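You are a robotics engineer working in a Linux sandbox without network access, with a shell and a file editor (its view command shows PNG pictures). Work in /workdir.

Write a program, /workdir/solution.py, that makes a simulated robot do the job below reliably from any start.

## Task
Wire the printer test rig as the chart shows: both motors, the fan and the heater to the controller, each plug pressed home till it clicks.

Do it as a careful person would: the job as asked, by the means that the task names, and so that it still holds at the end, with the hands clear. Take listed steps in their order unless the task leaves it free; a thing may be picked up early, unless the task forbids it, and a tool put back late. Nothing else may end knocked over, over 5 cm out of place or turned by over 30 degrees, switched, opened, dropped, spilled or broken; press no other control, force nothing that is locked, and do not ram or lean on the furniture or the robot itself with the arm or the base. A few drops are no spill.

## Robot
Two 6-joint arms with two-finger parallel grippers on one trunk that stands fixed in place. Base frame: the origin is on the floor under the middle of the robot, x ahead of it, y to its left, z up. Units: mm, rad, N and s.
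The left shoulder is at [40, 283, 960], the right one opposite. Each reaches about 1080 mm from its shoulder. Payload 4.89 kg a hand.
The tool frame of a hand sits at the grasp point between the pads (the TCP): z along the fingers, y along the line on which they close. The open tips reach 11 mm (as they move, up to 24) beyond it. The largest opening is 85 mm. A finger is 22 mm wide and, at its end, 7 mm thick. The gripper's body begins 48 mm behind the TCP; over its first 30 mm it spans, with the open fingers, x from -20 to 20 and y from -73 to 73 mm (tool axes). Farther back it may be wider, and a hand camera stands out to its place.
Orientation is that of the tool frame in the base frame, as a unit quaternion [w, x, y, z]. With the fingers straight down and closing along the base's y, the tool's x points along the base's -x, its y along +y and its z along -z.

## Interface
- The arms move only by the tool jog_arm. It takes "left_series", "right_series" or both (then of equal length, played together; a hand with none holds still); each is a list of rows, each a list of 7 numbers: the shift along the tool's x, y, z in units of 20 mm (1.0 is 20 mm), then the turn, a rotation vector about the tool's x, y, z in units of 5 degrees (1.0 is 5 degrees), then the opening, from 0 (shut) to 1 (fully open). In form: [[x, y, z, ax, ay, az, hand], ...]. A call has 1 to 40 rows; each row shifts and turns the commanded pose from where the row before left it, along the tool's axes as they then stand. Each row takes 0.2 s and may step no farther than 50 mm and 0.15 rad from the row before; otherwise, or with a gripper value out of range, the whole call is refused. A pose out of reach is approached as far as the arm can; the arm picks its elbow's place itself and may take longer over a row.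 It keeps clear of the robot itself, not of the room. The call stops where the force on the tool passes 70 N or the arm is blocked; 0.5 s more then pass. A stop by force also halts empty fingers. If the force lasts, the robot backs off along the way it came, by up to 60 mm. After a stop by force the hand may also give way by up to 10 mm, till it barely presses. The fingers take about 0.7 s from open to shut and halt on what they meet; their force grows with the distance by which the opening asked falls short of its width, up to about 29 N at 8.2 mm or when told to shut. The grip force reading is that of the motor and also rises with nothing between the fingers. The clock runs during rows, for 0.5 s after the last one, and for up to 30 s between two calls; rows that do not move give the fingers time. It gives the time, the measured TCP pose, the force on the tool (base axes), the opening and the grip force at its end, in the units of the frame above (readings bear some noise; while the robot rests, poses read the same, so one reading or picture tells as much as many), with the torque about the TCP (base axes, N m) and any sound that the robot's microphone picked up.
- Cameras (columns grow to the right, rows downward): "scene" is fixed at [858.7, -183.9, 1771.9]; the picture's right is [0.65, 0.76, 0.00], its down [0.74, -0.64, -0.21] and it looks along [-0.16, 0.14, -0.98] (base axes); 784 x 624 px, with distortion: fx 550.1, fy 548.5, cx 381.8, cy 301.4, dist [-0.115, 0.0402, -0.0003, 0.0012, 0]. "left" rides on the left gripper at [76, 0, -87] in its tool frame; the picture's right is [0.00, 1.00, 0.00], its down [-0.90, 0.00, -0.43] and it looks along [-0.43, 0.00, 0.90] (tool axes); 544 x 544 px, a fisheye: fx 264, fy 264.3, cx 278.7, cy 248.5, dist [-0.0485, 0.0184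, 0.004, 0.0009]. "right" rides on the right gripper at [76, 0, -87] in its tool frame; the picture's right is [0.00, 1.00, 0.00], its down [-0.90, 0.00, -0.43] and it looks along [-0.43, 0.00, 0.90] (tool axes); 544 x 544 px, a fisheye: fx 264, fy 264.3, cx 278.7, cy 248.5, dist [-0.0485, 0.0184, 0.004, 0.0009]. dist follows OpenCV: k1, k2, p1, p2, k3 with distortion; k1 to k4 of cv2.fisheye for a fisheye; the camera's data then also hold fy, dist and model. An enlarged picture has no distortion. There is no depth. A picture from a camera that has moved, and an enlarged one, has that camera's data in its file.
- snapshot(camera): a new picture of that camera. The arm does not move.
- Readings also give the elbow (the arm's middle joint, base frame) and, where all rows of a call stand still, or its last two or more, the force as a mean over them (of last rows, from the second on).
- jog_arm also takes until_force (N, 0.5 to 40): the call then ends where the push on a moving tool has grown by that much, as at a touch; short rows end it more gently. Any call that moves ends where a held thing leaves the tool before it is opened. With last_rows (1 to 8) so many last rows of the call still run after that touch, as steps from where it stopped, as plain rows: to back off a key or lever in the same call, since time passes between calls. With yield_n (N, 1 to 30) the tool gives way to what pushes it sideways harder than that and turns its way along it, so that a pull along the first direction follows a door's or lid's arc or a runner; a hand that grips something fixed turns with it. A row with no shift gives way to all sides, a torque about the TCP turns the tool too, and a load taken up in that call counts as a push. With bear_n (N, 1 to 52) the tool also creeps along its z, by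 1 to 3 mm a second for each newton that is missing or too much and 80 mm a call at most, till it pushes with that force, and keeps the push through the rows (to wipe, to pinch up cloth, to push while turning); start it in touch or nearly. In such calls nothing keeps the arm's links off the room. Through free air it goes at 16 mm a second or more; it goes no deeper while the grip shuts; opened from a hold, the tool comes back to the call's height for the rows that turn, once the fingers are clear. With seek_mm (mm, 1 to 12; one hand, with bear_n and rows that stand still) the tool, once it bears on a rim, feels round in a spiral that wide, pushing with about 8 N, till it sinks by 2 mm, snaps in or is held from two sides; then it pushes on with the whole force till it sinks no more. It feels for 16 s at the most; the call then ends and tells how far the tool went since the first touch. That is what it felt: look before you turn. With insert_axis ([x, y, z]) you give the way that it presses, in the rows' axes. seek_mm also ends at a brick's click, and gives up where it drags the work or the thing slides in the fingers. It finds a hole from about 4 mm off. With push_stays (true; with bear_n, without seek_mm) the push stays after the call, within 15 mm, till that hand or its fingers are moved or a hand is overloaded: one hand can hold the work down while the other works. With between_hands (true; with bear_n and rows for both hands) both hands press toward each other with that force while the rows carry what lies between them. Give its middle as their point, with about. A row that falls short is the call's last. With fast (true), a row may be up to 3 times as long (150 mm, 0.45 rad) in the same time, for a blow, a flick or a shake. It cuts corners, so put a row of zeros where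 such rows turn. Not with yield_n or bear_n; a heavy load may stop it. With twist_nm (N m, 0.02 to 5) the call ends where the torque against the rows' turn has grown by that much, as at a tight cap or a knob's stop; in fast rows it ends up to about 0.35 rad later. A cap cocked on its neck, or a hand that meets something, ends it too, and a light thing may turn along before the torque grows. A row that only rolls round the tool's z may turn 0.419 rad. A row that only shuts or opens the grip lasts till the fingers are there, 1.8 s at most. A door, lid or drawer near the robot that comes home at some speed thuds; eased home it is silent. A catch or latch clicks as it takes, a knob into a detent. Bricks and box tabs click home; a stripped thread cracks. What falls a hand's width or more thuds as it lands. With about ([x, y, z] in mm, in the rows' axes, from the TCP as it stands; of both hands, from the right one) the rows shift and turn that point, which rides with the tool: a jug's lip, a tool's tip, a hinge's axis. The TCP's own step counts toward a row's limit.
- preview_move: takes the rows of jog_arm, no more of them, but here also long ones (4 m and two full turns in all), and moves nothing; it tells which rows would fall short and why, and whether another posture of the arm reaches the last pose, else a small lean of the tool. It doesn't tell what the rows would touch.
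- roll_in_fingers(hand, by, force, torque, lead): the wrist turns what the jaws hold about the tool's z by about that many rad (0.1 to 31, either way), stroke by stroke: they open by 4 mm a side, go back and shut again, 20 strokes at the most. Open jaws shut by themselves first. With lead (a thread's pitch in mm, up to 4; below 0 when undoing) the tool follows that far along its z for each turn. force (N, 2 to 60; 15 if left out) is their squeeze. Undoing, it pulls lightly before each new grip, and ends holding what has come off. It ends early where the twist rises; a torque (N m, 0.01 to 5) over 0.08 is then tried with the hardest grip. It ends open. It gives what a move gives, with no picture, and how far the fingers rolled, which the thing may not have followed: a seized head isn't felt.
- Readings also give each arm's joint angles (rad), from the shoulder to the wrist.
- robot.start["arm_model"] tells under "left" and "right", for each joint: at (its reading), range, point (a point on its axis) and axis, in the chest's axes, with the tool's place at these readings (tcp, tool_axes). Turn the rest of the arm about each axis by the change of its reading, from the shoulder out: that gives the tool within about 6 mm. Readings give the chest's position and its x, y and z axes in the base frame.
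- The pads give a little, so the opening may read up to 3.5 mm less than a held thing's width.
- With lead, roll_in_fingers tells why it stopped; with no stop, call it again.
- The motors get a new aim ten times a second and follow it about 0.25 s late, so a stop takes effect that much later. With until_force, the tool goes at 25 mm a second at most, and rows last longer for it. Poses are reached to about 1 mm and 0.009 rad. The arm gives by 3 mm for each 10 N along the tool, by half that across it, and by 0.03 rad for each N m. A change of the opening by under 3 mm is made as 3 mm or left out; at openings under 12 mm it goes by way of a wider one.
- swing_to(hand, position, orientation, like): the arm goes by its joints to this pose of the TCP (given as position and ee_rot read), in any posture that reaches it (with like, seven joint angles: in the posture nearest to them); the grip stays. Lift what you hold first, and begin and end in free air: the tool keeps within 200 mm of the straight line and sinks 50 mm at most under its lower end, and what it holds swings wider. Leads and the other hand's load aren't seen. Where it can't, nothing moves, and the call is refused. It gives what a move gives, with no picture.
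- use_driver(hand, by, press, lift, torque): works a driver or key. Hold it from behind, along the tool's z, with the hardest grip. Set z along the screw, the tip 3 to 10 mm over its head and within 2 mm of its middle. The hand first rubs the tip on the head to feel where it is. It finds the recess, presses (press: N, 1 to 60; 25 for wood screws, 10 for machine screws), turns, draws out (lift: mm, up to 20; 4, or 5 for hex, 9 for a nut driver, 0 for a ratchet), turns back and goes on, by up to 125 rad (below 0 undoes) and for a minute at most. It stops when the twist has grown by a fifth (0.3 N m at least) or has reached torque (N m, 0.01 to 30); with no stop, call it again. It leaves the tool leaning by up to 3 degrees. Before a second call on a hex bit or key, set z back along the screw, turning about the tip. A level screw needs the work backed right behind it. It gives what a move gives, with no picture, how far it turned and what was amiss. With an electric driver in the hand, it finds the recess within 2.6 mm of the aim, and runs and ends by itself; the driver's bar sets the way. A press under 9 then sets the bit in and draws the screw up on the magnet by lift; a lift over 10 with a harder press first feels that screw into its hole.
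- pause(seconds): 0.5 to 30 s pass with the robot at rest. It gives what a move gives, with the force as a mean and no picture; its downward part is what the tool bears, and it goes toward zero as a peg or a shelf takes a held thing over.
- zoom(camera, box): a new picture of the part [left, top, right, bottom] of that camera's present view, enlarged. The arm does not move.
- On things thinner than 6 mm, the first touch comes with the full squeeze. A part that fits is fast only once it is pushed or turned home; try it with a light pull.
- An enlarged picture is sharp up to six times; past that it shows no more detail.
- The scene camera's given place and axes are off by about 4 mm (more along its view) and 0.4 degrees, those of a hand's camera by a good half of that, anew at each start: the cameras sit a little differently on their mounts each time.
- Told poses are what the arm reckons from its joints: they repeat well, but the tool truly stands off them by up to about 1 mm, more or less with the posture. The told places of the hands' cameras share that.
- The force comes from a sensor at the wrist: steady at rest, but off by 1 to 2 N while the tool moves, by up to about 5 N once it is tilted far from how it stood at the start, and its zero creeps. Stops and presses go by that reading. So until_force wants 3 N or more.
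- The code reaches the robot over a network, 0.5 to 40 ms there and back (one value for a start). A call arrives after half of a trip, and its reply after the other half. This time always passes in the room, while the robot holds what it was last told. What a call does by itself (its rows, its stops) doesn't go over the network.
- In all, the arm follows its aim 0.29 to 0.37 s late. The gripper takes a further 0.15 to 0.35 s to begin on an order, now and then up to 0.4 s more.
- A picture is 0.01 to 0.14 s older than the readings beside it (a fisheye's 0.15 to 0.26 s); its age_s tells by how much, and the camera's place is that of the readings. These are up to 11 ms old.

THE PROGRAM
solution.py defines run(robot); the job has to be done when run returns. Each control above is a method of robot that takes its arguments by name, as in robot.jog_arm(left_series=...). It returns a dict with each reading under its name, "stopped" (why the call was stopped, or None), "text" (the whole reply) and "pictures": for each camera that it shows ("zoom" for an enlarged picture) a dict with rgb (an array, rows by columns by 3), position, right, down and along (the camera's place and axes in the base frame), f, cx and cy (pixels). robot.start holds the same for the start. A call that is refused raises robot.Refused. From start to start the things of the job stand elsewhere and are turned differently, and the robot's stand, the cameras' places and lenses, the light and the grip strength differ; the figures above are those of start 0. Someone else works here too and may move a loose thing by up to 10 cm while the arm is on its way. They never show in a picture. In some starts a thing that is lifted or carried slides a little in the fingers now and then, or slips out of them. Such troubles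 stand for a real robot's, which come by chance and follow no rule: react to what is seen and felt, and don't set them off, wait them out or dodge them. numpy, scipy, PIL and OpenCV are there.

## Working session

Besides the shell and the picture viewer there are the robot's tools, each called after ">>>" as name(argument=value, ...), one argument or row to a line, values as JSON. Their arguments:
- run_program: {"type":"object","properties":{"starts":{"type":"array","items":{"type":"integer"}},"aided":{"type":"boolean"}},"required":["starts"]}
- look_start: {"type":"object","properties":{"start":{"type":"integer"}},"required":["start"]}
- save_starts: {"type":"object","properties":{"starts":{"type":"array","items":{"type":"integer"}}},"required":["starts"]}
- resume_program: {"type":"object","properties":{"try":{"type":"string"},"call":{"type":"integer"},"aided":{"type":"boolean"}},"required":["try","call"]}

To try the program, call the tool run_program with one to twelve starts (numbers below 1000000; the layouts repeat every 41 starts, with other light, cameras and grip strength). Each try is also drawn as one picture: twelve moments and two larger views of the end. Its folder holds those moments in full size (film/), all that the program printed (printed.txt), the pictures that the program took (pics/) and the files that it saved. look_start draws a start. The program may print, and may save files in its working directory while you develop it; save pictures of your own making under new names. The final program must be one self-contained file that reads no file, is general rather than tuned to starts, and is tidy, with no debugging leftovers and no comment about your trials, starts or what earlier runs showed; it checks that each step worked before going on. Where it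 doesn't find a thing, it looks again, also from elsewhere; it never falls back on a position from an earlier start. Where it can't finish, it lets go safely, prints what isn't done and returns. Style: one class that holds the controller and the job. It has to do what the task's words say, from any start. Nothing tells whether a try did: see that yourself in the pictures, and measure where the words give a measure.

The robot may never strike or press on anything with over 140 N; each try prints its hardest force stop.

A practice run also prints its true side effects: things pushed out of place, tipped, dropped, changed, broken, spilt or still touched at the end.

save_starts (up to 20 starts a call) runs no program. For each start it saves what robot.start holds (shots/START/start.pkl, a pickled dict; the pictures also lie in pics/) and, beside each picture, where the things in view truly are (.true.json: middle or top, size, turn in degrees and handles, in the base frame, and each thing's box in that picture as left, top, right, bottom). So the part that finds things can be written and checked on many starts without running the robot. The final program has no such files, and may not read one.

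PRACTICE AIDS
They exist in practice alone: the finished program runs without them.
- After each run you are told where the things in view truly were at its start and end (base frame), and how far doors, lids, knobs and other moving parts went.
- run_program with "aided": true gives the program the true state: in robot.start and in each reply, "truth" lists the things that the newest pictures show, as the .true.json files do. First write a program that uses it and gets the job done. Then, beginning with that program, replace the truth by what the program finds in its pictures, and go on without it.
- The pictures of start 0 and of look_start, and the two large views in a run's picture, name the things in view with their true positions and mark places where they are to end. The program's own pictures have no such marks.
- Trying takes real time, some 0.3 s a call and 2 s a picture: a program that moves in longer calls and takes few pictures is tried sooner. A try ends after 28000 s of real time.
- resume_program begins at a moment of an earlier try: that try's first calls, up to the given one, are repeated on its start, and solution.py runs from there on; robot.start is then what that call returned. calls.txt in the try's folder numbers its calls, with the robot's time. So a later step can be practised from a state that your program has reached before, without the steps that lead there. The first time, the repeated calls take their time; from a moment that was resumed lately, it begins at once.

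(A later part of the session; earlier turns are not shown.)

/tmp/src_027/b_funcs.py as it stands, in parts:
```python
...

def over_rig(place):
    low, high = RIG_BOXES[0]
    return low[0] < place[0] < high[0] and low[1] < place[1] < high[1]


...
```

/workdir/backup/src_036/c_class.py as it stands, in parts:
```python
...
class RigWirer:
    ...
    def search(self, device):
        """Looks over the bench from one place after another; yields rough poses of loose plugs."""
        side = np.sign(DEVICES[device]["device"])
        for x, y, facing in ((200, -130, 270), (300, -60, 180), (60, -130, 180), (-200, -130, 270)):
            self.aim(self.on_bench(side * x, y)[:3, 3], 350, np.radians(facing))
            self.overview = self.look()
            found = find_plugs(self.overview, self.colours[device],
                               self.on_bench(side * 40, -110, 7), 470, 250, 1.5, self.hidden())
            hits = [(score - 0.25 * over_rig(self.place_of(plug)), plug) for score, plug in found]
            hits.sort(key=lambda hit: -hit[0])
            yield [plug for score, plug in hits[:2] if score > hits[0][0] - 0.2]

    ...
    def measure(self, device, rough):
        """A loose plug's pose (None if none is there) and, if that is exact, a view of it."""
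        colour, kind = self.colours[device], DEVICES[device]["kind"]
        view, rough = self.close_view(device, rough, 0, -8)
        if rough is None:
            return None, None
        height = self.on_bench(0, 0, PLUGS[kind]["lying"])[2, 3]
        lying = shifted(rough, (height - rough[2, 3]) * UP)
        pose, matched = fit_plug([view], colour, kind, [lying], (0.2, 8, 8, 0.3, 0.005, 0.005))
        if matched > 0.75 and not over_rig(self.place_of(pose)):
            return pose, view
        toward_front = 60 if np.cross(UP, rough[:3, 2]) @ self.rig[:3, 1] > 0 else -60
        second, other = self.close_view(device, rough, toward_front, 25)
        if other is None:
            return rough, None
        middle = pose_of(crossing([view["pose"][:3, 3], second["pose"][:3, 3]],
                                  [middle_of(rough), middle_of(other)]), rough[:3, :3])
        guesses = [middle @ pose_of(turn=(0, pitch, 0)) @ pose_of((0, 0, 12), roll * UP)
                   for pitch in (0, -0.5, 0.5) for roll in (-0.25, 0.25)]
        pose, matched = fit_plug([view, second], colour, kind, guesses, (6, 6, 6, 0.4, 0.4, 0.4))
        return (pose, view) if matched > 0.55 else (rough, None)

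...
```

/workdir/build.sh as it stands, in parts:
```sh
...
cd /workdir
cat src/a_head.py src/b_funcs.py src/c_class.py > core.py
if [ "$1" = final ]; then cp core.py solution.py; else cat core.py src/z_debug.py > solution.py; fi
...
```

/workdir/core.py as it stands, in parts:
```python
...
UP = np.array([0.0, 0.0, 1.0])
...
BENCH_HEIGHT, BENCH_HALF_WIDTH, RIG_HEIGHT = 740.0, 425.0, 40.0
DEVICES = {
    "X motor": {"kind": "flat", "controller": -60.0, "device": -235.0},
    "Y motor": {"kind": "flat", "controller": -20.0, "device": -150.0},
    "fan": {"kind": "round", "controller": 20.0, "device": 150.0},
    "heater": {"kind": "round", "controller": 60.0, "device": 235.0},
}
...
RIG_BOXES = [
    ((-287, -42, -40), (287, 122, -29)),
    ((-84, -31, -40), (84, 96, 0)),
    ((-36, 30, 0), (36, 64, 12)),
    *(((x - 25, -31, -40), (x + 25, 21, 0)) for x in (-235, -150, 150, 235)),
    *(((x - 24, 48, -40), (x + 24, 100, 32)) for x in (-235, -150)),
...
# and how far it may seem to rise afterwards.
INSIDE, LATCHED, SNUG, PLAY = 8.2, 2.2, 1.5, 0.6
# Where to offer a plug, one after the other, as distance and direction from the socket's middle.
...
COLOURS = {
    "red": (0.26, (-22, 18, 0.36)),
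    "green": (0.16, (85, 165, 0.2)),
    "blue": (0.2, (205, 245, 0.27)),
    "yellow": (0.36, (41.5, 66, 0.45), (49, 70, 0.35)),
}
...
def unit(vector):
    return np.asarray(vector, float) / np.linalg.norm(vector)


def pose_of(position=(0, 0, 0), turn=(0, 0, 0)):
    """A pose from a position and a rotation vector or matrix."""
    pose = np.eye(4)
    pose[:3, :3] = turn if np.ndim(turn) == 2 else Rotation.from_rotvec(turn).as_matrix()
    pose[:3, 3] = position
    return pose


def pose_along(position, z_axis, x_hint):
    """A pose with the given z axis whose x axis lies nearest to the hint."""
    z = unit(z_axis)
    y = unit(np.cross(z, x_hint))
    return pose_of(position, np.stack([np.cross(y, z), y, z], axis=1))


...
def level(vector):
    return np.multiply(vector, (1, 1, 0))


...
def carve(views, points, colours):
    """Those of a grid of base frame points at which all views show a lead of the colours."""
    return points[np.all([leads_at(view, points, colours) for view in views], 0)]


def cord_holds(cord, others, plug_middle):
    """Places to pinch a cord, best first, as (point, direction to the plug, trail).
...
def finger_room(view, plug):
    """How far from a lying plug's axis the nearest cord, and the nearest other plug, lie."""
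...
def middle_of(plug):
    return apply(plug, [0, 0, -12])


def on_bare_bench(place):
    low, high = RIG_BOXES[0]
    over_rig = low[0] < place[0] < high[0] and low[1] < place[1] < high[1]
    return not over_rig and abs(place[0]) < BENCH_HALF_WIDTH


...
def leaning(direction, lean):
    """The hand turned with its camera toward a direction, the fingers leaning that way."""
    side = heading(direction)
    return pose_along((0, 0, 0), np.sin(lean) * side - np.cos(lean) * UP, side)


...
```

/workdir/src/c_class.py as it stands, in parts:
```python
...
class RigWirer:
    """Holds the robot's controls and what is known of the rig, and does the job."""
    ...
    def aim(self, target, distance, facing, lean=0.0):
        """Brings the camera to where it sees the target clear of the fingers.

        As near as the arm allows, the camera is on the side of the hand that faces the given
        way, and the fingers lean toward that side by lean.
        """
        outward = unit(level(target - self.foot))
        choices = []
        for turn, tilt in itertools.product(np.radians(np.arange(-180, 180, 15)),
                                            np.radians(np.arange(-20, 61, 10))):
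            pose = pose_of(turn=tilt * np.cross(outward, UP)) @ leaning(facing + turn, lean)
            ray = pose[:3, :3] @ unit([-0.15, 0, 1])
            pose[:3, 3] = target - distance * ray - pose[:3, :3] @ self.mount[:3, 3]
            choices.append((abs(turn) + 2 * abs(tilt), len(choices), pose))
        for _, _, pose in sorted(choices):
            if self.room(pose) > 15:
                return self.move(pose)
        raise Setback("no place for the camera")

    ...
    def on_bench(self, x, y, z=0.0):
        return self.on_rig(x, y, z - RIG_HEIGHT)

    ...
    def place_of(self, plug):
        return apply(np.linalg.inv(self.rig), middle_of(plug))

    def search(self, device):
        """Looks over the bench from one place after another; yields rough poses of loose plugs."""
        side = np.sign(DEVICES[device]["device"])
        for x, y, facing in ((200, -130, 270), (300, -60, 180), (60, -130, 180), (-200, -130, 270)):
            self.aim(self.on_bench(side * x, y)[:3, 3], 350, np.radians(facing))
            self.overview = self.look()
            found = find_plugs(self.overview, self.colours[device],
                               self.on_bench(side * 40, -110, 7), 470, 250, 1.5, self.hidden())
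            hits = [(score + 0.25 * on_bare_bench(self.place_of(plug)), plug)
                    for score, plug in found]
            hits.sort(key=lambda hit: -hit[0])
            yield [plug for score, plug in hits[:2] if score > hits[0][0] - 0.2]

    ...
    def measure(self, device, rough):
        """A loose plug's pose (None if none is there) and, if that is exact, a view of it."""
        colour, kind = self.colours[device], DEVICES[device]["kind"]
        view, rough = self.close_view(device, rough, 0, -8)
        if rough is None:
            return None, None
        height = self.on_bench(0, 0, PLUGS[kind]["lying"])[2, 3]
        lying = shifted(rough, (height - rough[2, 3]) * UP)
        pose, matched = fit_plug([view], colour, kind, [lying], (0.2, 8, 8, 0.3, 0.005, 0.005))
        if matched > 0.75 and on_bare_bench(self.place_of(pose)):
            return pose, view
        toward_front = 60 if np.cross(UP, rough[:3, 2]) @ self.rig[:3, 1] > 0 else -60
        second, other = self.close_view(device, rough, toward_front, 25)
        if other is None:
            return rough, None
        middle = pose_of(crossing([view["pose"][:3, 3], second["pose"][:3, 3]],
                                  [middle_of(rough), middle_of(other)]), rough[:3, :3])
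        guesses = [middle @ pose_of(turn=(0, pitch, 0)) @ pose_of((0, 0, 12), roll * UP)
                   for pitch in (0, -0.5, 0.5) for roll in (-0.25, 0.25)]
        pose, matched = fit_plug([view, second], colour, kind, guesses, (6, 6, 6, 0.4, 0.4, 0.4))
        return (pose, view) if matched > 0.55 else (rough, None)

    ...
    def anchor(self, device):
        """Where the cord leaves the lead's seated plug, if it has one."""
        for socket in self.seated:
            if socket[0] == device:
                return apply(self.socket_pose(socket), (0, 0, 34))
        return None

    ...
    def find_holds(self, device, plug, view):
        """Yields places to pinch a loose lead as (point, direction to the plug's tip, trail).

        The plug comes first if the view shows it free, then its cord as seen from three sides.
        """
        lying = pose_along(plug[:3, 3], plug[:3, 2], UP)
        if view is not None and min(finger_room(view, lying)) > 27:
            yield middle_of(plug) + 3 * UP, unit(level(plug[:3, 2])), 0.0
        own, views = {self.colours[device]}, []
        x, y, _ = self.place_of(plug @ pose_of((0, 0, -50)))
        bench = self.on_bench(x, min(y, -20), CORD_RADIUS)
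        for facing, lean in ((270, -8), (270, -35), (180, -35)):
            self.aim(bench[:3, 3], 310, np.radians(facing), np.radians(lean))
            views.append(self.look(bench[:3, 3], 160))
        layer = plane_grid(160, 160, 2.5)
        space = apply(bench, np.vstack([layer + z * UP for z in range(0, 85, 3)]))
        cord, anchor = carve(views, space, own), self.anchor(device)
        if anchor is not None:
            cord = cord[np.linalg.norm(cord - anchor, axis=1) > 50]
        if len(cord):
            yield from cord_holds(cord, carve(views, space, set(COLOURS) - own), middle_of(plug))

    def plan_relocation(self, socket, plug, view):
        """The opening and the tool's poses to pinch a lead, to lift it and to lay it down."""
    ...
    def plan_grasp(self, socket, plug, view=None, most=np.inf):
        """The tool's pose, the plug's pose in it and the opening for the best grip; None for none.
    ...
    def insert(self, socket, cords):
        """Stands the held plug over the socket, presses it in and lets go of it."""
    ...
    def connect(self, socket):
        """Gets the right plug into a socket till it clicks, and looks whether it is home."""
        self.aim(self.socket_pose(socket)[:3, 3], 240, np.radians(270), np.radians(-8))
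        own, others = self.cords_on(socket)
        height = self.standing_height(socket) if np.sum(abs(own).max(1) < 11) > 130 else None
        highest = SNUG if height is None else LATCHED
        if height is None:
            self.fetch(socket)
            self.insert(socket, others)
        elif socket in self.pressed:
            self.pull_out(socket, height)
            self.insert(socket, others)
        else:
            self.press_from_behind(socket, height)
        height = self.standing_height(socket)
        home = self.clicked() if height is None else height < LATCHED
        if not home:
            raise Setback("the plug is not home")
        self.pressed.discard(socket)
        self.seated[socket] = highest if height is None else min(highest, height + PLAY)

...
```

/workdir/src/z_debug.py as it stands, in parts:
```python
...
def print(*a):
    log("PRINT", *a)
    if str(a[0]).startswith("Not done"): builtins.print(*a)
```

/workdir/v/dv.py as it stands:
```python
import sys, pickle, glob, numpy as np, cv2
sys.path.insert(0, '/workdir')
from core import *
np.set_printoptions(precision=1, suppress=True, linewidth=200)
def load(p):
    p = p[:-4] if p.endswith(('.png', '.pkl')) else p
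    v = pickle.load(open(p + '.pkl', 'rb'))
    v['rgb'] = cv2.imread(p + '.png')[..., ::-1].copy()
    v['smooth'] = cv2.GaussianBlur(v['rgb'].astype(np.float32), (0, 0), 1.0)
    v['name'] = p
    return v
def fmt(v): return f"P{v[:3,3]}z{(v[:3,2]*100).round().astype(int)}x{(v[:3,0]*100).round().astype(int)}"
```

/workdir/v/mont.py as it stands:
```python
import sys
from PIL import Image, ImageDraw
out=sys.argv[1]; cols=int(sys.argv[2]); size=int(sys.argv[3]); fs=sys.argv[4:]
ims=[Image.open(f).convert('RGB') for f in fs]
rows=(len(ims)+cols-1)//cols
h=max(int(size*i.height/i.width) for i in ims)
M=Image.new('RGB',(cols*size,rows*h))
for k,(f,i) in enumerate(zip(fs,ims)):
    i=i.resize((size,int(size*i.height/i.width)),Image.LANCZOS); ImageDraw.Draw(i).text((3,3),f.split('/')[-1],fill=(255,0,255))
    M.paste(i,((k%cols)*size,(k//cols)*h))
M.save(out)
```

```bash
cd /workdir && cat > /tmp/fs.py <<'EOF'
import sys,time
sys.path.insert(0,'/workdir/v')
from dv import *
def bare(p):
    v=load(p); w=RigWirer.__new__(RigWirer)
    w.foot,w.other_foot=np.array([60.,-420,960]),np.array([60.,420,960]); w.rig=v['rig']; w.seated={s:1.5 for s in v['seated']}
    w.colours=dict(zip(DEVICES,("red","green","blue","yellow"))); w.blocked=[]; w.used_spots=[]; w.overview=v; w.opening=26
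    return w
if __name__=='__main__':
    w=bare('runs/038_start89/d/v084_fetch'); s=('heater','controller'); a=w.anchor('heater')
    for y in (-120,-155,-190,-225,-260):
        row=[]
        for x in range(-80,361,40):
            ok=[]
            for ang in range(-180,1,10):
                plug=w.on_bench(x,y,7)@pose_of(turn=np.radians(ang)*UP)@pose_along((12,0,0),(1,0,0),UP)
                if w.plan_grasp(s,plug): ok.append(ang)
            out=middle_of(plug)-a
            row.append(f"{x}:{min(ok,default=99)}/{np.degrees(np.arctan2(out[1],out[0])):.0f}/{np.hypot(*out[:2]):.0f}")
        print(y,' '.join(row))
EOF
time python3 /tmp/fs.py
```

```text
-120 -80:-180/-159/337 -40:-180/-156/300 0:-180/-153/264 40:-90/-148/229 80:-90/-142/196 120:-80/-134/166 160:-70/-122/142 200:-50/-106/125 240:-40/-88/120 280:-30/-69/128 320:-10/-55/147 360:99/-44/173
-155 -80:-180/-154/351 -40:-180/-151/316 0:-180/-147/282 40:-110/-142/249 80:-100/-135/219 120:-80/-127/193 160:-70/-116/172 200:-60/-103/159 240:-50/-88/155 280:-40/-74/161 320:-20/-61/177 360:0/-51/199
-190 -80:-180/-149/368 -40:-180/-145/334 0:-180/-141/302 40:-180/-136/272 80:-100/-129/245 120:-90/-121/222 160:-80/-112/204 200:-70/-100/193 240:-60/-88/190 280:-50/-77/195 320:-30/-66/208 360:-10/-57/227
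-225 -80:-180/-144/387 -40:-180/-141/355 0:-180/-136/325 40:-180/-131/298 80:-110/-125/273 120:-100/-117/253 160:-90/-108/237 200:-80/-99/228 240:-70/-89/225 280:-50/-79/229 320:-40/-69/241 360:-20/-61/257
-260 -80:-180/-140/408 -40:-180/-137/378 0:-180/-132/350 40:-180/-127/325 80:-120/-121/303 120:-110/-114/284 160:-100/-106/271 200:-80/-98/262 240:-70/-89/260 280:-60/-80/264 320:-50/-72/274 360:-30/-64/288
real	0m19.443s
user	0m19.566s
sys	0m0.058s
```

```bash
cd /workdir && cat > /tmp/fs2.py <<'EOF'
import sys; sys.path.insert(0,'/tmp')
from fs import *
w=bare('runs/038_start89/d/v084_fetch'); s=('heater','controller'); a=w.anchor('heater')
for y in (-120,-155,-190,-225):
    row=[]
    for x in range(-80,121,40):
        t=''
        for ang in range(-220,-59,10):
            plug=w.on_bench(x,y,7)@pose_of(turn=np.radians(ang)*UP)@pose_along((12,0,0),(1,0,0),UP)
            out=middle_of(plug)-a; o=np.degrees(np.arctan2(out[1],out[0]))
            c='#' if w.plan_grasp(s,plug,most=2.5) else '+' if w.plan_grasp(s,plug) else '.'
            t+=c if abs(o-ang)>5 else {'#':'O','+':'o','.':'x'}[c]
        row.append(f"{x}:{t}")
    print(y,' '.join(row))
EOF
python3 /tmp/fs2.py
```

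```text
-120 -80:######O####+++### -40:######o..+++++++# 0:####+..x....++++# 40:##++...x.....+++# 80:#+......x....++## 120:+........x....++#
-155 -80:#######O######### -40:#######O######### 0:#####+.x..+###### 40:###+....x..++#### 80:#++......x..++### 120:+........x....+##
-190 -80:#######O######### -40:#######O######### 0:######+.o######## 40:###++...x.++##### 80:##+......x..+#### 120:++........x..+###
-225 -80:########O######## -40:########O######## 0:########O######## 40:####++...o####### 80:##++......x+##### 120:#+........x.+####
```

```bash
cd /workdir && awk '/> connect \[heater,device\]/{c++} c>=1 && c<=2' runs/038_start94/log.txt | sed -n '/> insert/,$p' | grep -v "truth in" | sed -E 's/x\[[^]]*\]//g' | cut -c1-130 | head -100; python3 v/mont.py /tmp/m.png 4 440 runs/038_start94/d/v06[4-7]*.png
```

```text
> insert [heater,device] #285
> way_in [heater,device] #285
< way_in [[0. 0. 0.]]
    286 t428.5 P[864.7 -29.6 879. ]z[  0  71 -71] F [-0.8  1.4  1.9] w 14.0 27.6 
    287 t430.2 P[864.3  60.3 878.5]z[  0  71 -71] F [-0.8  1.5  2.6] w 12.2 26.5 
    288 t431.6 P[865.2  60.3 826.7]z[  0  71 -71] F [-0.4  1.4  3. ] w 12.2 27.0 
> check_hold #288
    pic v064_check_hold
< fit_held [P[864.8  81.4 798.2]z[   2   -5 -100],0.52,0.61]
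> cords_on [heater,device] #290
    pic v065_cords_on
< cords_on 0 0
> way_in [heater,device] #291
< way_in [[0. 0. 0.]]
    292 t436.2 P[865.5  59.5 818.3]z[ -2  75 -66] F [-0.5  1.5  2.6] w 12.2 27.2 
> press 806.93 20 #292
    293 t437.4 P[865.4  59.9 815. ]z[ -2  75 -66] F [-1.   1.9  5.3] w 12.2 26.6 
    294 t438.4 P[865.3  60.1 814.6]z[ -2  75 -66] F [-1.8  2.1  7.6] w 12.2 27.2 
    295 t439.4 P[865.2  60.3 813.1]z[ -2  75 -66] F [-2.3  1.4  8.5] w 12.2 26.9 
    296 t440.4 P[865.1  60.2 811.5]z[ -2  75 -66] F [-2.8  1.5 10.3] w 12.2 27.1 
    297 t441.3 P[865.1  60.2 811.2]z[ -2  75 -66] F [-3.   1.1 12.1] w 12.2 26.6 
    298 t442.3 P[864.9  60.  810.8]z[ -2  76 -66] F [-0.4  4.1 14.1] w 12.2 26.7 
    299 t443.3 P[865.   60.  810.3]z[ -2  76 -65] F [-1.2  1.8 17.5] w 12.2 26.6 
    300 t444.3 P[865.1  60.1 809.8]z[ -2  76 -65] F [-1.7  1.5 21. ] w 12.2 26.5 
    301 t445.3 P[865.1  59.9 809.3]z[ -2  76 -65] F [-2.4  1.1 24.4] w 12.2 26.1 
    302 t446.7 P[865.1  60.4 809.7]z[ -2  75 -66] F [1.8 2.6 6.7] w 11.9 26.8 
< press True
> let_go [heater,device] #302
    303 t448.9 P[865.1  60.4 809.7]z[ -2  75 -66] F [-0.4  1.2  3.3] w 25.9 0.1 
    304 t450.1 P[865.3  26.3 836.5]z[ -2  75 -66] F [-0.9  2.   2.4] w 25.9 0.0 
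    305 t456.0 P[864.6  27.8 970.1]z[ -2  75 -66] F [-1.1  0.9  1.8] w 25.9 0.1 {'until_force': 4}
> press_from_behind [heater,device] 3.00 #305
    306 t462.2 P[865.9  84.7 887.2]z[  0  34 -94] F [-1.   1.5  0.6] w 25.9 0.1 
    307 t464.9 P[864.1  83.8 836.8]z[  0  34 -94] F [-0.4  1.1  1.7] w 26.3 0.3 {'until_force': 6}
    308 t466.6 P[864.4  84.9 836.7]z[  0  35 -94] F [-0.1  1.7  2.6] w 7.6 5.5 
> press 829.80 27 #308
    309 t467.8 P[864.8  85.  834.2]z[  0  35 -94] F [-0.8  1.7  5.7] w 6.1 1.7 
    310 t468.8 P[864.9  84.6 834.1]z[  0  35 -94] F [-1.3  2.8  8.2] w 6.1 1.6 
    311 t469.8 P[864.7  84.7 833.8]z[  1  35 -94] F [-0.6  1.6 11.4] w 6.1 2.0 
    312 t470.8 P[865.2  84.9 833.7]z[  1  35 -94] F [-1.3  1.7 14.6] w 6.1 1.8 
    313 t471.8 P[864.9  84.9 833.5]z[  1  35 -94] F [-0.7  1.7 17.4] w 6.1 2.1 
    314 t472.8 P[864.9  84.9 833.5]z[  1  35 -94] F [-0.6  1.9 19. ] w 6.1 2.5 
    315 t473.7 P[865.3  84.7 833. ]z[  1  35 -94] F [-0.7  2.8 22.6] w 6.5 2.5 
    316 t474.7 P[865.7  85.3 833. ]z[  1  35 -94] F [ 0.   1.6 25.8] w 6.8 2.7 
    317 t475.7 P[865.8  85.5 832.7]z[  2  35 -94] F [ 0.   1.7 28.9] w 7.2 3.3 
    318 t476.7 P[866.3  85.2 832.5]z[  2  35 -94] F [ 0.2  1.7 31.8] w 7.6 4.0 
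    319 t478.3 P[865.6  85.4 832.7]z[  1  35 -94] F [ 0.   1.5 12.4] w 6.8 2.9 
< press True
> let_go [heater,device] #319
    320 t480.9 P[865.3  85.6 833.2]z[  1  35 -94] F [-0.6  1.4  0.3] w 25.9 0.2 
    321 t482.3 P[864.1  69.6 867.8]z[  1  35 -94] F [-0.8  1.  -0.4] w 25.9 0.1 
    322 t494.9 P[ 866.8 -100.  1006.8]z[  1  35 -94] F [-0.1  1.  -0.3] w 25.9 0.2 {'until_force': 4}
> standing_height [heater,device] #322
    323 t500.7 P[865.   12.6 919. ]z[ -1  71 -71] F [-0.2  1.9  2.5] w 25.9 0.1 
    pic v066_standing_height
< fit_plug [P[864.9  82.3 783.9]z[  -5    1 -100],0.85]
< standing_height 4.42
! connect Setback('the plug is not home')
PRINT heater device: the plug is not home
> recover [heater,device] #325
    326 t503.2 P[864.9  12.7 919. ]z[ -1  71 -71] F [-0.3  2.   2.8] w 25.9 0.1 
    327 t504.6 P[864.6  12.4 988.7]z[ -1  71 -71] F [0.1 1.4 1.7] w 25.9 0.2 
> connect [heater,device] #327
    328 t506.4 P[842.6  86.7 933.3]z[ 14  23 -96] F [-0.6  1.1  0.3] w 25.9 0.1 
> cords_on [heater,device] #328
    pic v067_cords_on
< cords_on 0 181
> standing_height [heater,device] #330
    331 t509.3 P[864.8  13.3 920.3]z[  0  70 -71] F [-0.4  1.7  2.7] w 25.9 0.1 
    pic v068_standing_height
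< fit_plug [P[865.   82.2 783.9]z[  -4    1 -100],0.85]
< standing_height 4.41
> pull_out [heater,device] 4.41 #333
    334 t511.6 P[865.2  38.3 851.4]z[  0  58 -82] F [-0.6  1.   1.9] w 25.9 0.0 
    335 t514.2 P[863.7  64.1 814.5]z[  0  58 -82] F [-0.5  1.2  2.9] w 25.9 0.1 {'until_force': 5}
    336 t516.0 P[864.5  64.  814.6]z[  0  57 -82] F [-0.9  1.   1.7] w 11.9 26.5 
    337 t518.8 P[864.3  64.9 844.6]z[  0  57 -82] F [-0.7  1.8  0.6] w 11.9 26.8 
> check_hold #337
    pic v069_check_hold
< fit_held [P[864.   83.9 813.7]z[   0   -5 -100],0.52,0.60]
> insert [heater,device] #339
> way_in [heater,device] #339
< way_in [[0. 0. 0.]]
    340 t523.8 P[863.9 -28.1 878.9]z[  1  61 -80] F [0.1 1.7 1.7] w 11.9 26.5 
    341 t525.6 P[865.2  61.1 879.1]z[  1  61 -79] F [-0.6  0.9  2.1] w 11.9 26.4 
    342 t527.0 P[864.9  62.  827.5]z[  1  61 -80] F [-0.3  1.2  2.3] w 11.9 26.3 
> check_hold #342
    pic v070_check_hold
< fit_held [P[864.5  81.8 798. ]z[   0    0 -100],0.52,0.57]
> cords_on [heater,device] #344
    pic v071_cords_on
< cords_on 0 0
> way_in [heater,device] #345
< way_in [[0. 0. 0.]]
    346 t531.6 P[865.   62.1 820.3]z[  0  61 -79] F [-0.4  0.9  1.7] w 11.9 27.1 
> press 808.89 20 #346
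    347 t532.7 P[864.8  61.9 817.4]z[ -1  61 -79] F [-2.7  1.4  5. ] w 11.9 27.2 
    348 t533.7 P[864.4  61.9 815.7]z[  0  61 -79] F [-1.7  1.6  6.1] w 11.9 26.8 
    349 t534.7 P[864.5  62.  814.7]z[  0  62 -79] F [-1.2  1.2  7.8] w 11.9 27.2 
    350 t535.7 P[864.5  61.9 814.4]z[  0  62 -79] F [-1.7  1.1  9.8] w 11.9 27.1 
```

View /tmp/m.png

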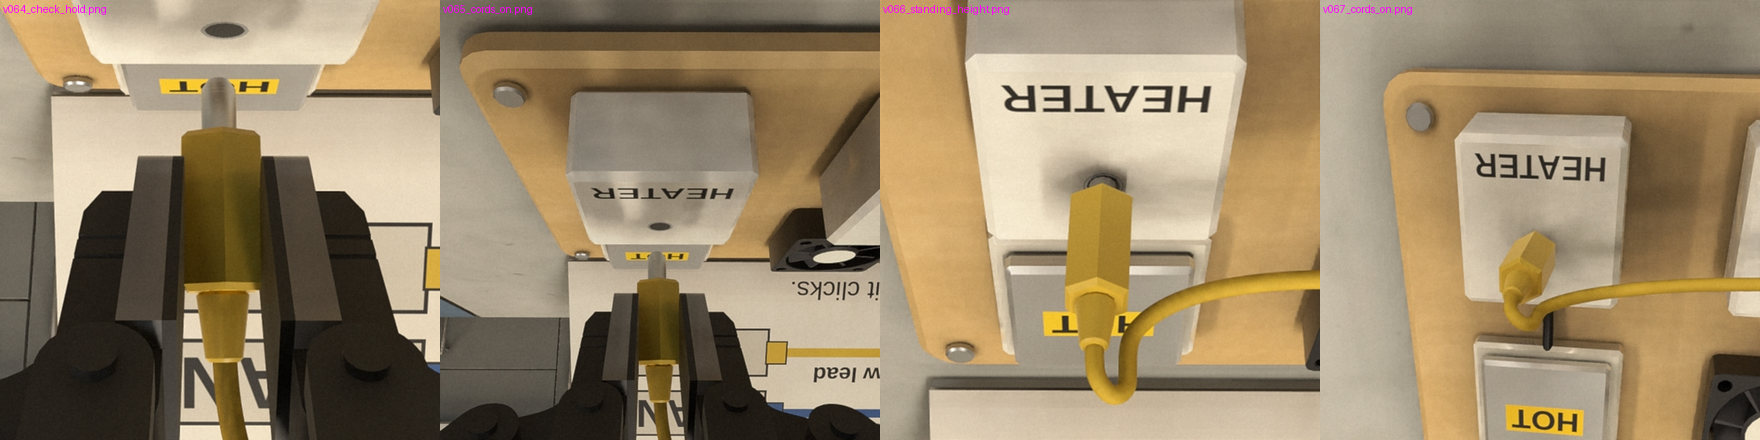

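```bash
cd /workdir && python3 - <<'EOF'
def rep(a,b):
    global s
    assert s.count(a)==1,(s.count(a),a)
    s=s.replace(a,b)
p='src/b_funcs.py'; s=open(p).read()
rep('''def on_bare_bench(place):
    low, high = RIG_BOXES[0]
    over_rig = low[0] < place[0] < high[0] and low[1] < place[1] < high[1]
    return not over_rig and abs(place[0]) < BENCH_HALF_WIDTH
''','''def over_rig(place):
    low, high = RIG_BOXES[0]
    return low[0] < place[0] < high[0] and low[1] < place[1] < high[1]
''')
open(p,'w').write(s)
p='src/c_class.py'; s=open(p).read()
rep('''            hits = [(score + 0.25 * on_bare_bench(self.place_of(plug)), plug)
                    for score, plug in found]
''','''            hits = [(score - 0.25 * over_rig(self.place_of(plug)), plug) for score, plug in found
                    if abs(self.place_of(plug)[0]) < BENCH_HALF_WIDTH]
''')
rep("if matched > 0.75 and on_bare_bench(self.place_of(pose)):","if matched > 0.75 and not over_rig(self.place_of(pose)):")
rep("np.sum(abs(own).max(1) < 11) > 130","np.sum(abs(own).max(1) < 11) > 40")
rep('''        As near as the arm allows, the camera is on the side of the hand that faces the given
        way, and the fingers lean toward that side by lean.
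        """
        outward = unit(level(target - self.foot))
        choices = []
        for turn, tilt in itertools.product(np.radians(np.arange(-180, 180, 15)),
                                            np.radians(np.arange(-20, 61, 10))):
            pose = pose_of(turn=tilt * np.cross(outward, UP)) @ leaning(facing + turn, lean)
            ray = pose[:3, :3] @ unit([-0.15, 0, 1])
            pose[:3, 3] = target - distance * ray - pose[:3, :3] @ self.mount[:3, 3]
            choices.append((abs(turn) + 2 * abs(tilt), len(choices), pose))
''','''        As near as the arm allows, the camera is at that distance and on the side of the hand
        that faces the given way, and the fingers lean toward that side by lean.
        """
        outward = unit(level(target - self.foot))
        choices = []
        for turn, tilt, farther in itertools.product(np.radians(range(-180, 180, 15)),
                                                     np.radians(range(-20, 61, 10)), (0, 100, 200)):
            pose = pose_of(turn=tilt * np.cross(outward, UP)) @ leaning(facing + turn, lean)
            ray = pose[:3, :3] @ unit([-0.15, 0, 1])
            pose[:3, 3] = target - (distance + farther) * ray - pose[:3, :3] @ self.mount[:3, 3]
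            choices.append((abs(turn) + 2 * abs(tilt) + farther / 20, len(choices), pose))
''')
rep('''        The plug comes first if the view shows it free, then its cord as seen from three sides.
        """
        lying = pose_along(plug[:3, 3], plug[:3, 2], UP)
        if view is not None and min(finger_room(view, lying)) > 27:
            yield middle_of(plug) + 3 * UP, unit(level(plug[:3, 2])), 0.0
        own, views = {self.colours[device]}, []
''','''        They lie on the cord, as seen from three sides, and on the plug if the view shows it free.
        On the bench, an anchored cord would swing a plug back that is laid down by its body.
        """
        lying, anchor = pose_along(plug[:3, 3], plug[:3, 2], UP), self.anchor(device)
        free = view is not None and min(finger_room(view, lying)) > 27
        body = [(middle_of(plug) + 3 * UP, unit(level(plug[:3, 2])), 0.0)] if free else []
        if anchor is None or over_rig(self.place_of(plug)):
            yield from body
        own, views = {self.colours[device]}, []
''')
rep('''        cord, anchor = carve(views, space, own), self.anchor(device)
''','''        cord = carve(views, space, own)
''')
rep('''            yield from cord_holds(cord, carve(views, space, set(COLOURS) - own), middle_of(plug))
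''','''            yield from cord_holds(cord, carve(views, space, set(COLOURS) - own), middle_of(plug))
        yield from body
''')
open(p,'w').write(s)
p='src/a_head.py'; s=open(p).read()
rep("8.2, 2.2, 1.5, 0.6","8.2, 2.2, 1.5, 1.0")
open(p,'w').write(s)
EOF
./build.sh; awk 'length>100' core.py; cat > /tmp/fs3.py <<'EOF'
import sys; sys.path.insert(0,'/tmp')
from fs import *
w=bare('runs/038_start89/d/v084_fetch'); v=w.overview
w.mount=np.linalg.inv(v['tool'])@v['told']
w.move=lambda pose: pose
for y in (120,60,0,-100,-200,-290):
    row=[]
    for x in (-420,-330,300,340,380,420):
        t=w.on_bench(x,y,7)[:3,3]
        try:
            p=w.aim(t,220,0.3,np.radians(-8)); c=(p@w.mount)[:3,3]; row.append(f"{x}:{np.linalg.norm(c-t):.0f}/{np.degrees(np.arcsin(unit(c-t)[2])):.0f}")
        except Setback: row.append(f"{x}:--")
    print(y,' '.join(row))
EOF
python3 /tmp/fs3.py
```

```text
120 -420:220/65 -330:220/73 300:220/33 340:320/55 380:320/55 420:320/46
60 -420:220/73 -330:220/73 300:220/50 340:220/27 380:320/56 420:320/56
0 -420:220/73 -330:220/73 300:220/66 340:220/66 380:220/56 420:320/54
-100 -420:220/73 -330:220/73 300:220/73 340:220/73 380:220/64 420:220/55
-200 -420:220/73 -330:220/73 300:220/83 340:220/74 380:220/75 420:220/65
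-290 -420:220/73 -330:220/73 300:220/86 340:220/87 380:220/77 420:220/77
```

>>> run_program(
  starts=[89,90,92,98,100,101,123,124,125,126,129,130],
  aided=true,
)

```text
start 89: the program ran to its end; ended at 749 s after 472 calls; force stops 0; side effects: none; picture: runs/039_start89/film.png
truly, at the start (base frame, mm): red lead middle [518.0, -13.0, 744.0]; red plug middle [405.0, -25.0, 747.0], turned 25.0 degrees; red plug middle [409.0, 19.0, 748.0], turned -5.0 degrees; green lead middle [430.0, 51.0, 743.0]; green plug middle [318.0, 65.0, 747.0], turned -44.0 degrees; green plug middle [331.0, 107.0, 747.0], turned -7.0 degrees; blue lead middle [758.0, 23.0, 742.0]; blue plug middle [860.0, -22.0, 746.0], turned 126.0 degrees; blue plug middle [870.0, 21.0, 746.0], turned -118.0 degrees; yellow lead middle [892.0, 35.0, 742.0]; yellow plug middle [993.0, -20.0, 746.0], turned 129.0 degrees; yellow plug middle [990.0, 24.0, 746.0], turned -128.0 degrees; wiring chart middle [568.0, 457.0, 873.0], turned -1.0 degrees
truly, at the end (base frame, mm): red lead middle [555.0, 210.0, 830.0]; red plug middle [620.0, 182.0, 790.0], turned 0.0 degrees; red plug middle [445.0, 182.0, 790.0], turned 0.0 degrees; green lead middle [619.0, 237.0, 847.0]; green plug middle [660.0, 182.0, 790.0], turned 0.0 degrees; green plug middle [530.0, 182.0, 791.0], turned 0.0 degrees; blue lead middle [731.0, 204.0, 828.0]; blue plug middle [830.0, 182.0, 792.0], turned -55.0 degrees; blue plug middle [700.0, 182.0, 792.0], turned -60.0 degrees; yellow lead middle [823.0, 178.0, 822.0]; yellow plug middle [740.0, 181.0, 792.0], turned 94.0 degrees; yellow plug middle [915.0, 181.0, 792.0], turned -90.0 degrees

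start 90: the program ran to its end; ended at 609 s after 411 calls; force stops 0; side effects: none; picture: runs/039_start90/film.png
truly, at the start (base frame, mm): red lead middle [381.0, -98.0, 743.0]; red plug middle [272.0, -130.0, 747.0], turned 5.0 degrees; red plug middle [268.0, -86.0, 747.0], turned 12.0 degrees; green lead middle [548.0, -97.0, 743.0]; green plug middle [441.0, -60.0, 747.0], turned -53.0 degrees; green plug middle [463.0, -22.0, 747.0], turned -20.0 degrees; blue lead middle [772.0, -44.0, 743.0]; blue plug middle [844.0, -128.0, 746.0], turned 50.0 degrees; blue plug middle [872.0, -95.0, 746.0], turned -40.0 degrees; yellow lead middle [847.0, -42.0, 742.0]; yellow plug middle [958.0, -53.0, 746.0], turned 99.0 degrees; yellow plug middle [952.0, -10.0, 746.0], turned 142.0 degrees; wiring chart middle [584.0, 324.0, 873.0], turned -1.0 degrees
truly, at the end (base frame, mm): red lead middle [504.0, 109.0, 825.0]; red plug middle [570.0, 82.0, 790.0], turned 1.0 degrees; red plug middle [395.0, 82.0, 791.0], turned 0.0 degrees; green lead middle [559.0, 117.0, 876.0]; green plug middle [610.0, 82.0, 790.0], turned 1.0 degrees; green plug middle [480.0, 82.0, 790.0], turned 0.0 degrees; blue lead middle [708.0, 72.0, 795.0]; blue plug middle [780.0, 82.0, 792.0], turned -90.0 degrees; blue plug middle [650.0, 82.0, 792.0], turned 91.0 degrees; yellow lead middle [759.0, 84.0, 804.0]; yellow plug middle [690.0, 82.0, 792.0], turned -149.0 degrees; yellow plug middle [865.0, 81.0, 792.0], turned -89.0 degrees

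start 92: the program ran to its end; ended at 1035 s after 634 calls; force stops 0; side effects: none; picture: runs/039_start92/film.png
truly, at the start (base frame, mm): red lead middle [478.0, -34.0, 743.0]; red plug middle [369.0, -63.0, 747.0], turned 3.0 degrees; red plug middle [366.0, -19.0, 747.0], turned 12.0 degrees; green lead middle [591.0, 97.0, 743.0]; green plug middle [503.0, 33.0, 747.0], turned 28.0 degrees; green plug middle [479.0, 70.0, 747.0], turned 68.0 degrees; blue lead middle [843.0, 2.0, 742.0]; blue plug middle [943.0, -47.0, 746.0], turned 124.0 degrees; blue plug middle [954.0, -4.0, 746.0], turned 171.0 degrees; yellow lead middle [923.0, 110.0, 743.0]; yellow plug middle [1007.0, 126.0, 746.0], turned -13.0 degrees; yellow plug middle [1014.0, 169.0, 746.0], turned -102.0 degrees; wiring chart middle [773.0, 440.0, 873.0], turned -6.0 degrees
truly, at the end (base frame, mm): red lead middle [541.0, 192.0, 885.0]; red plug middle [620.0, 182.0, 790.0], turned 0.0 degrees; red plug middle [445.0, 182.0, 791.0], turned 0.0 degrees; green lead middle [605.0, 237.0, 815.0]; green plug middle [660.0, 182.0, 790.0], turned 180.0 degrees; green plug middle [530.0, 182.0, 790.0], turned 0.0 degrees; blue lead middle [759.0, 240.0, 818.0]; blue plug middle [700.0, 182.0, 792.0], turned -150.0 degrees; blue plug middle [830.0, 182.0, 792.0], turned -89.0 degrees; yellow lead middle [806.0, 209.0, 835.0]; yellow plug middle [915.0, 181.0, 792.0], turned -77.0 degrees; yellow plug middle [741.0, 181.0, 792.0], turned -64.0 degrees

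start 98: the program ran to its end; ended at 611 s after 403 calls; force stops 0; side effects: none; picture: runs/039_start98/film.png
truly, at the start (base frame, mm): red lead middle [454.0, -242.0, 743.0]; red plug middle [341.0, -250.0, 747.0], turned -8.0 degrees; red plug middle [346.0, -206.0, 747.0], turned 1.0 degrees; green lead middle [331.0, -7.0, 743.0]; green plug middle [260.0, 32.0, 747.0], turned -27.0 degrees; green plug middle [259.0, 76.0, 747.0], turned 53.0 degrees; blue lead middle [722.0, -188.0, 742.0]; blue plug middle [825.0, -230.0, 746.0], turned 127.0 degrees; blue plug middle [833.0, -187.0, 746.0], turned 174.0 degrees; yellow lead middle [743.0, -98.0, 742.0]; yellow plug middle [854.0, -101.0, 746.0], turned -154.0 degrees; yellow plug middle [847.0, -57.0, 746.0], turned -176.0 degrees; wiring chart middle [610.0, 286.0, 873.0], turned -4.0 degrees
truly, at the end (base frame, mm): red lead middle [507.0, 55.0, 813.0]; red plug middle [570.0, 32.0, 791.0], turned 0.0 degrees; red plug middle [395.0, 32.0, 790.0], turned 0.0 degrees; green lead middle [554.0, 75.0, 817.0]; green plug middle [610.0, 32.0, 790.0], turned -178.0 degrees; green plug middle [480.0, 32.0, 790.0], turned 0.0 degrees; blue lead middle [710.0, 92.0, 825.0]; blue plug middle [650.0, 32.0, 792.0], turned -151.0 degrees; blue plug middle [780.0, 32.0, 792.0], turned -90.0 degrees; yellow lead middle [776.0, 85.0, 859.0]; yellow plug middle [690.0, 32.0, 792.0], turned -149.0 degrees; yellow plug middle [865.0, 32.0, 792.0], turned -89.0 degrees

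start 100: the program ran to its end; ended at 693 s after 459 calls; force stops 0; side effects: none; picture: runs/039_start100/film.png
truly, at the start (base frame, mm): red lead middle [452.0, -158.0, 743.0]; red plug middle [340.0, -142.0, 747.0], turned -20.0 degrees; red plug middle [355.0, -100.0, 747.0], turned -11.0 degrees; green lead middle [444.0, 6.0, 743.0]; green plug middle [341.0, -37.0, 747.0], turned 12.0 degrees; green plug middle [330.0, 5.0, 747.0], turned 32.0 degrees; blue lead middle [849.0, -140.0, 743.0]; blue plug middle [960.0, -145.0, 746.0], turned -100.0 degrees; blue plug middle [953.0, -102.0, 746.0], turned 127.0 degrees; yellow lead middle [751.0, -126.0, 742.0]; yellow plug middle [862.0, -120.0, 746.0], turned -155.0 degrees; yellow plug middle [851.0, -78.0, 746.0], turned -171.0 degrees; wiring chart middle [530.0, 332.0, 873.0], turned -3.0 degrees
truly, at the end (base frame, mm): red lead middle [491.0, 92.0, 884.0]; red plug middle [570.0, 82.0, 790.0], turned 0.0 degrees; red plug middle [395.0, 82.0, 790.0], turned 0.0 degrees; green lead middle [552.0, 126.0, 818.0]; green plug middle [480.0, 82.0, 790.0], turned 1.0 degrees; green plug middle [610.0, 82.0, 790.0], turned 180.0 degrees; blue lead middle [703.0, 137.0, 823.0]; blue plug middle [650.0, 82.0, 792.0], turned -150.0 degrees; blue plug middle [780.0, 81.0, 792.0], turned -86.0 degrees; yellow lead middle [764.0, 79.0, 806.0]; yellow plug middle [690.0, 81.0, 792.0], turned 180.0 degrees; yellow plug middle [866.0, 81.0, 793.0], turned -83.0 degrees

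start 101: the program ran to its end; ended at 626 s after 414 calls; force stops 0; side effects: none; picture: runs/039_start101/film.png
truly, at the start (base frame, mm): red lead middle [554.0, -114.0, 743.0]; red plug middle [443.0, -138.0, 747.0], turned 1.0 degrees; red plug middle [443.0, -94.0, 747.0], turned 10.0 degrees; green lead middle [391.0, 22.0, 743.0]; green plug middle [296.0, -4.0, 747.0], turned 12.0 degrees; green plug middle [276.0, 35.0, 747.0], turned 101.0 degrees; blue lead middle [781.0, -176.0, 742.0]; blue plug middle [889.0, -147.0, 746.0], turned 164.0 degrees; blue plug middle [869.0, -108.0, 746.0], turned -149.0 degrees; yellow lead middle [854.0, 12.0, 742.0]; yellow plug middle [962.0, -11.0, 746.0], turned 163.0 degrees; yellow plug middle [963.0, 33.0, 746.0], turned -145.0 degrees; wiring chart middle [664.0, 337.0, 873.0], turned 2.0 degrees
truly, at the end (base frame, mm): red lead middle [513.0, 68.0, 809.0]; red plug middle [570.0, 82.0, 791.0], turned 1.0 degrees; red plug middle [395.0, 82.0, 790.0], turned 0.0 degrees; green lead middle [574.0, 58.0, 811.0]; green plug middle [610.0, 82.0, 790.0], turned 0.0 degrees; green plug middle [480.0, 82.0, 791.0], turned 1.0 degrees; blue lead middle [719.0, 50.0, 794.0]; blue plug middle [650.0, 81.0, 793.0], turned -121.0 degrees; blue plug middle [780.0, 82.0, 792.0], turned -120.0 degrees; yellow lead middle [765.0, 68.0, 805.0]; yellow plug middle [690.0, 81.0, 793.0], turned 179.0 degrees; yellow plug middle [865.0, 82.0, 792.0], turned -89.0 degrees

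start 123: the program ran to its end; ended at 676 s after 434 calls; force stops 0; side effects: none; picture: runs/039_start123/film.png
truly, at the start (base frame, mm): red lead middle [513.0, -173.0, 743.0]; red plug middle [400.0, -163.0, 747.0], turned -17.0 degrees; red plug middle [413.0, -121.0, 747.0], turned -8.0 degrees; green lead middle [443.0, -4.0, 743.0]; green plug middle [344.0, -58.0, 747.0], turned 16.0 degrees; green plug middle [330.0, -16.0, 747.0], turned -179.0 degrees; blue lead middle [909.0, -168.0, 742.0]; blue plug middle [1019.0, -149.0, 746.0], turned 159.0 degrees; blue plug middle [1003.0, -108.0, 746.0], turned -154.0 degrees; yellow lead middle [920.0, -49.0, 742.0]; yellow plug middle [1027.0, -18.0, 746.0], turned -137.0 degrees; yellow plug middle [1007.0, 21.0, 746.0], turned -159.0 degrees; wiring chart middle [617.0, 343.0, 873.0], turned 4.0 degrees
truly, at the end (base frame, mm): red lead middle [541.0, 92.0, 884.0]; red plug middle [620.0, 82.0, 790.0], turned 0.0 degrees; red plug middle [445.0, 82.0, 790.0], turned 0.0 degrees; green lead middle [606.0, 134.0, 817.0]; green plug middle [660.0, 82.0, 790.0], turned -180.0 degrees; green plug middle [530.0, 82.0, 790.0], turned 0.0 degrees; blue lead middle [761.0, 71.0, 804.0]; blue plug middle [700.0, 82.0, 792.0], turned -90.0 degrees; blue plug middle [830.0, 82.0, 792.0], turned -91.0 degrees; yellow lead middle [842.0, 49.0, 803.0]; yellow plug middle [740.0, 82.0, 792.0], turned -133.0 degrees; yellow plug middle [915.0, 82.0, 792.0], turned -105.0 degrees

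start 124: the program ran to its end; ended at 597 s after 382 calls; force stops 0; side effects: none; picture: runs/039_start124/film.png
truly, at the start (base frame, mm): red lead middle [461.0, -211.0, 743.0]; red plug middle [371.0, -269.0, 747.0], turned 26.0 degrees; red plug middle [347.0, -232.0, 747.0], turned 73.0 degrees; green lead middle [576.0, -178.0, 743.0]; green plug middle [469.0, -142.0, 747.0], turned -39.0 degrees; green plug middle [492.0, -104.0, 747.0], turned -20.0 degrees; blue lead middle [850.0, -268.0, 742.0]; blue plug middle [961.0, -273.0, 746.0], turned 147.0 degrees; blue plug middle [955.0, -230.0, 746.0], turned -166.0 degrees; yellow lead middle [836.0, -108.0, 742.0]; yellow plug middle [933.0, -163.0, 746.0], turned 178.0 degrees; yellow plug middle [947.0, -121.0, 746.0], turned 156.0 degrees; wiring chart middle [709.0, 233.0, 873.0], turned 2.0 degrees
truly, at the end (base frame, mm): red lead middle [563.0, 9.0, 853.0]; red plug middle [620.0, -18.0, 790.0], turned 1.0 degrees; red plug middle [445.0, -18.0, 791.0], turned 0.0 degrees; green lead middle [603.0, 31.0, 871.0]; green plug middle [660.0, -18.0, 790.0], turned 0.0 degrees; green plug middle [530.0, -18.0, 791.0], turned 0.0 degrees; blue lead middle [786.0, -39.0, 796.0]; blue plug middle [700.0, -18.0, 792.0], turned -150.0 degrees; blue plug middle [830.0, -18.0, 792.0], turned -91.0 degrees; yellow lead middle [837.0, -20.0, 806.0]; yellow plug middle [740.0, -18.0, 792.0], turned -149.0 degrees; yellow plug middle [915.0, -18.0, 792.0], turned -89.0 degrees

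start 125: the program ran to its end; ended at 567 s after 373 calls; force stops 0; side effects: none; picture: runs/039_start125/film.png
truly, at the start (base frame, mm): red lead middle [366.0, -177.0, 743.0]; red plug middle [261.0, -136.0, 747.0], turned -32.0 degrees; red plug middle [285.0, -99.0, 747.0], turned -24.0 degrees; green lead middle [502.0, 1.0, 743.0]; green plug middle [405.0, -52.0, 747.0], turned 19.0 degrees; green plug middle [387.0, -12.0, 747.0], turned 46.0 degrees; blue lead middle [880.0, -94.0, 742.0]; blue plug middle [971.0, -157.0, 746.0], turned 147.0 degrees; blue plug middle [989.0, -119.0, 746.0], turned -44.0 degrees; yellow lead middle [885.0, -47.0, 744.0]; yellow plug middle [998.0, -32.0, 746.0], turned 22.0 degrees; yellow plug middle [978.0, 9.0, 746.0], turned 142.0 degrees; wiring chart middle [613.0, 334.0, 873.0], turned -1.0 degrees
truly, at the end (base frame, mm): red lead middle [504.0, 109.0, 826.0]; red plug middle [570.0, 82.0, 790.0], turned 0.0 degrees; red plug middle [395.0, 82.0, 790.0], turned 0.0 degrees; green lead middle [563.0, 120.0, 873.0]; green plug middle [610.0, 82.0, 790.0], turned 0.0 degrees; green plug middle [480.0, 82.0, 791.0], turned 0.0 degrees; blue lead middle [707.0, 139.0, 817.0]; blue plug middle [650.0, 82.0, 792.0], turned -149.0 degrees; blue plug middle [780.0, 82.0, 792.0], turned -90.0 degrees; yellow lead middle [760.0, 81.0, 803.0]; yellow plug middle [690.0, 82.0, 792.0], turned -149.0 degrees; yellow plug middle [865.0, 82.0, 792.0], turned -90.0 degrees

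start 126: the program ran to its end; ended at 634 s after 405 calls; force stops 0; side effects: none; picture: runs/039_start126/film.png
truly, at the start (base frame, mm): red lead middle [450.0, -98.0, 743.0]; red plug middle [357.0, -163.0, 747.0], turned 23.0 degrees; red plug middle [340.0, -122.0, 747.0], turned 32.0 degrees; green lead middle [339.0, 33.0, 743.0]; green plug middle [271.0, 71.0, 747.0], turned -22.0 degrees; green plug middle [267.0, 115.0, 747.0], turned 85.0 degrees; blue lead middle [794.0, -188.0, 742.0]; blue plug middle [905.0, -189.0, 746.0], turned 149.0 degrees; blue plug middle [897.0, -146.0, 746.0], turned -164.0 degrees; yellow lead middle [737.0, -68.0, 742.0]; yellow plug middle [848.0, -54.0, 746.0], turned -145.0 degrees; yellow plug middle [834.0, -12.0, 746.0], turned -167.0 degrees; wiring chart middle [710.0, 331.0, 873.0], turned -2.0 degrees
truly, at the end (base frame, mm): red lead middle [507.0, 104.0, 812.0]; red plug middle [570.0, 82.0, 790.0], turned 0.0 degrees; red plug middle [395.0, 82.0, 791.0], turned 0.0 degrees; green lead middle [559.0, 125.0, 815.0]; green plug middle [610.0, 81.0, 791.0], turned -180.0 degrees; green plug middle [480.0, 82.0, 790.0], turned -2.0 degrees; blue lead middle [739.0, 63.0, 807.0]; blue plug middle [650.0, 82.0, 792.0], turned -150.0 degrees; blue plug middle [780.0, 82.0, 792.0], turned -91.0 degrees; yellow lead middle [778.0, 135.0, 861.0]; yellow plug middle [690.0, 82.0, 792.0], turned -150.0 degrees; yellow plug middle [865.0, 82.0, 792.0], turned -84.0 degrees

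start 129: the program ran to its end; ended at 643 s after 408 calls; force stops 0; side effects: none; picture: runs/039_start129/film.png
truly, at the start (base frame, mm): red lead middle [583.0, -127.0, 743.0]; red plug middle [484.0, -180.0, 747.0], turned 16.0 degrees; red plug middle [471.0, -138.0, 747.0], turned 25.0 degrees; green lead middle [455.0, 21.0, 743.0]; green plug middle [364.0, -3.0, 747.0], turned 13.0 degrees; green plug middle [342.0, 35.0, 747.0], turned 70.0 degrees; blue lead middle [810.0, -175.0, 742.0]; blue plug middle [920.0, -194.0, 746.0], turned 139.0 degrees; blue plug middle [919.0, -150.0, 746.0], turned -174.0 degrees; yellow lead middle [791.0, -97.0, 742.0]; yellow plug middle [895.0, -58.0, 746.0], turned -132.0 degrees; yellow plug middle [872.0, -21.0, 746.0], turned -154.0 degrees; wiring chart middle [717.0, 328.0, 873.0], turned 1.0 degrees
truly, at the end (base frame, mm): red lead middle [563.0, 69.0, 802.0]; red plug middle [620.0, 82.0, 790.0], turned 1.0 degrees; red plug middle [445.0, 82.0, 790.0], turned 0.0 degrees; green lead middle [619.0, 52.0, 793.0]; green plug middle [660.0, 82.0, 790.0], turned -1.0 degrees; green plug middle [530.0, 82.0, 791.0], turned 0.0 degrees; blue lead middle [759.0, 144.0, 829.0]; blue plug middle [700.0, 82.0, 792.0], turned -150.0 degrees; blue plug middle [830.0, 82.0, 792.0], turned -87.0 degrees; yellow lead middle [851.0, 59.0, 797.0]; yellow plug middle [740.0, 82.0, 792.0], turned 150.0 degrees; yellow plug middle [915.0, 82.0, 792.0], turned -102.0 degrees

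start 130: the program ran to its end; ended at 834 s after 541 calls; force stops 0; side effects: none; picture: runs/039_start130/film.png
truly, at the start (base frame, mm): red lead middle [518.0, -13.0, 744.0]; red plug middle [405.0, -25.0, 747.0], turned 25.0 degrees; red plug middle [409.0, 19.0, 748.0], turned -5.0 degrees; green lead middle [430.0, 51.0, 743.0]; green plug middle [318.0, 65.0, 747.0], turned -44.0 degrees; green plug middle [331.0, 107.0, 747.0], turned -7.0 degrees; blue lead middle [758.0, 23.0, 742.0]; blue plug middle [860.0, -22.0, 746.0], turned 126.0 degrees; blue plug middle [870.0, 21.0, 746.0], turned -118.0 degrees; yellow lead middle [892.0, 35.0, 742.0]; yellow plug middle [993.0, -20.0, 746.0], turned 129.0 degrees; yellow plug middle [990.0, 24.0, 746.0], turned -128.0 degrees; wiring chart middle [568.0, 457.0, 873.0], turned -1.0 degrees
truly, at the end (base frame, mm): red lead middle [556.0, 209.0, 823.0]; red plug middle [620.0, 182.0, 790.0], turned 0.0 degrees; red plug middle [445.0, 182.0, 791.0], turned 0.0 degrees; green lead middle [622.0, 235.0, 827.0]; green plug middle [660.0, 182.0, 790.0], turned 0.0 degrees; green plug middle [530.0, 182.0, 790.0], turned 1.0 degrees; blue lead middle [761.0, 232.0, 813.0]; blue plug middle [830.0, 182.0, 792.0], turned -59.0 degrees; blue plug middle [700.0, 182.0, 792.0], turned -149.0 degrees; yellow lead middle [830.0, 173.0, 819.0]; yellow plug middle [740.0, 182.0, 792.0], turned 151.0 degrees; yellow plug middle [915.0, 182.0, 792.0], turned -161.0 degrees
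```

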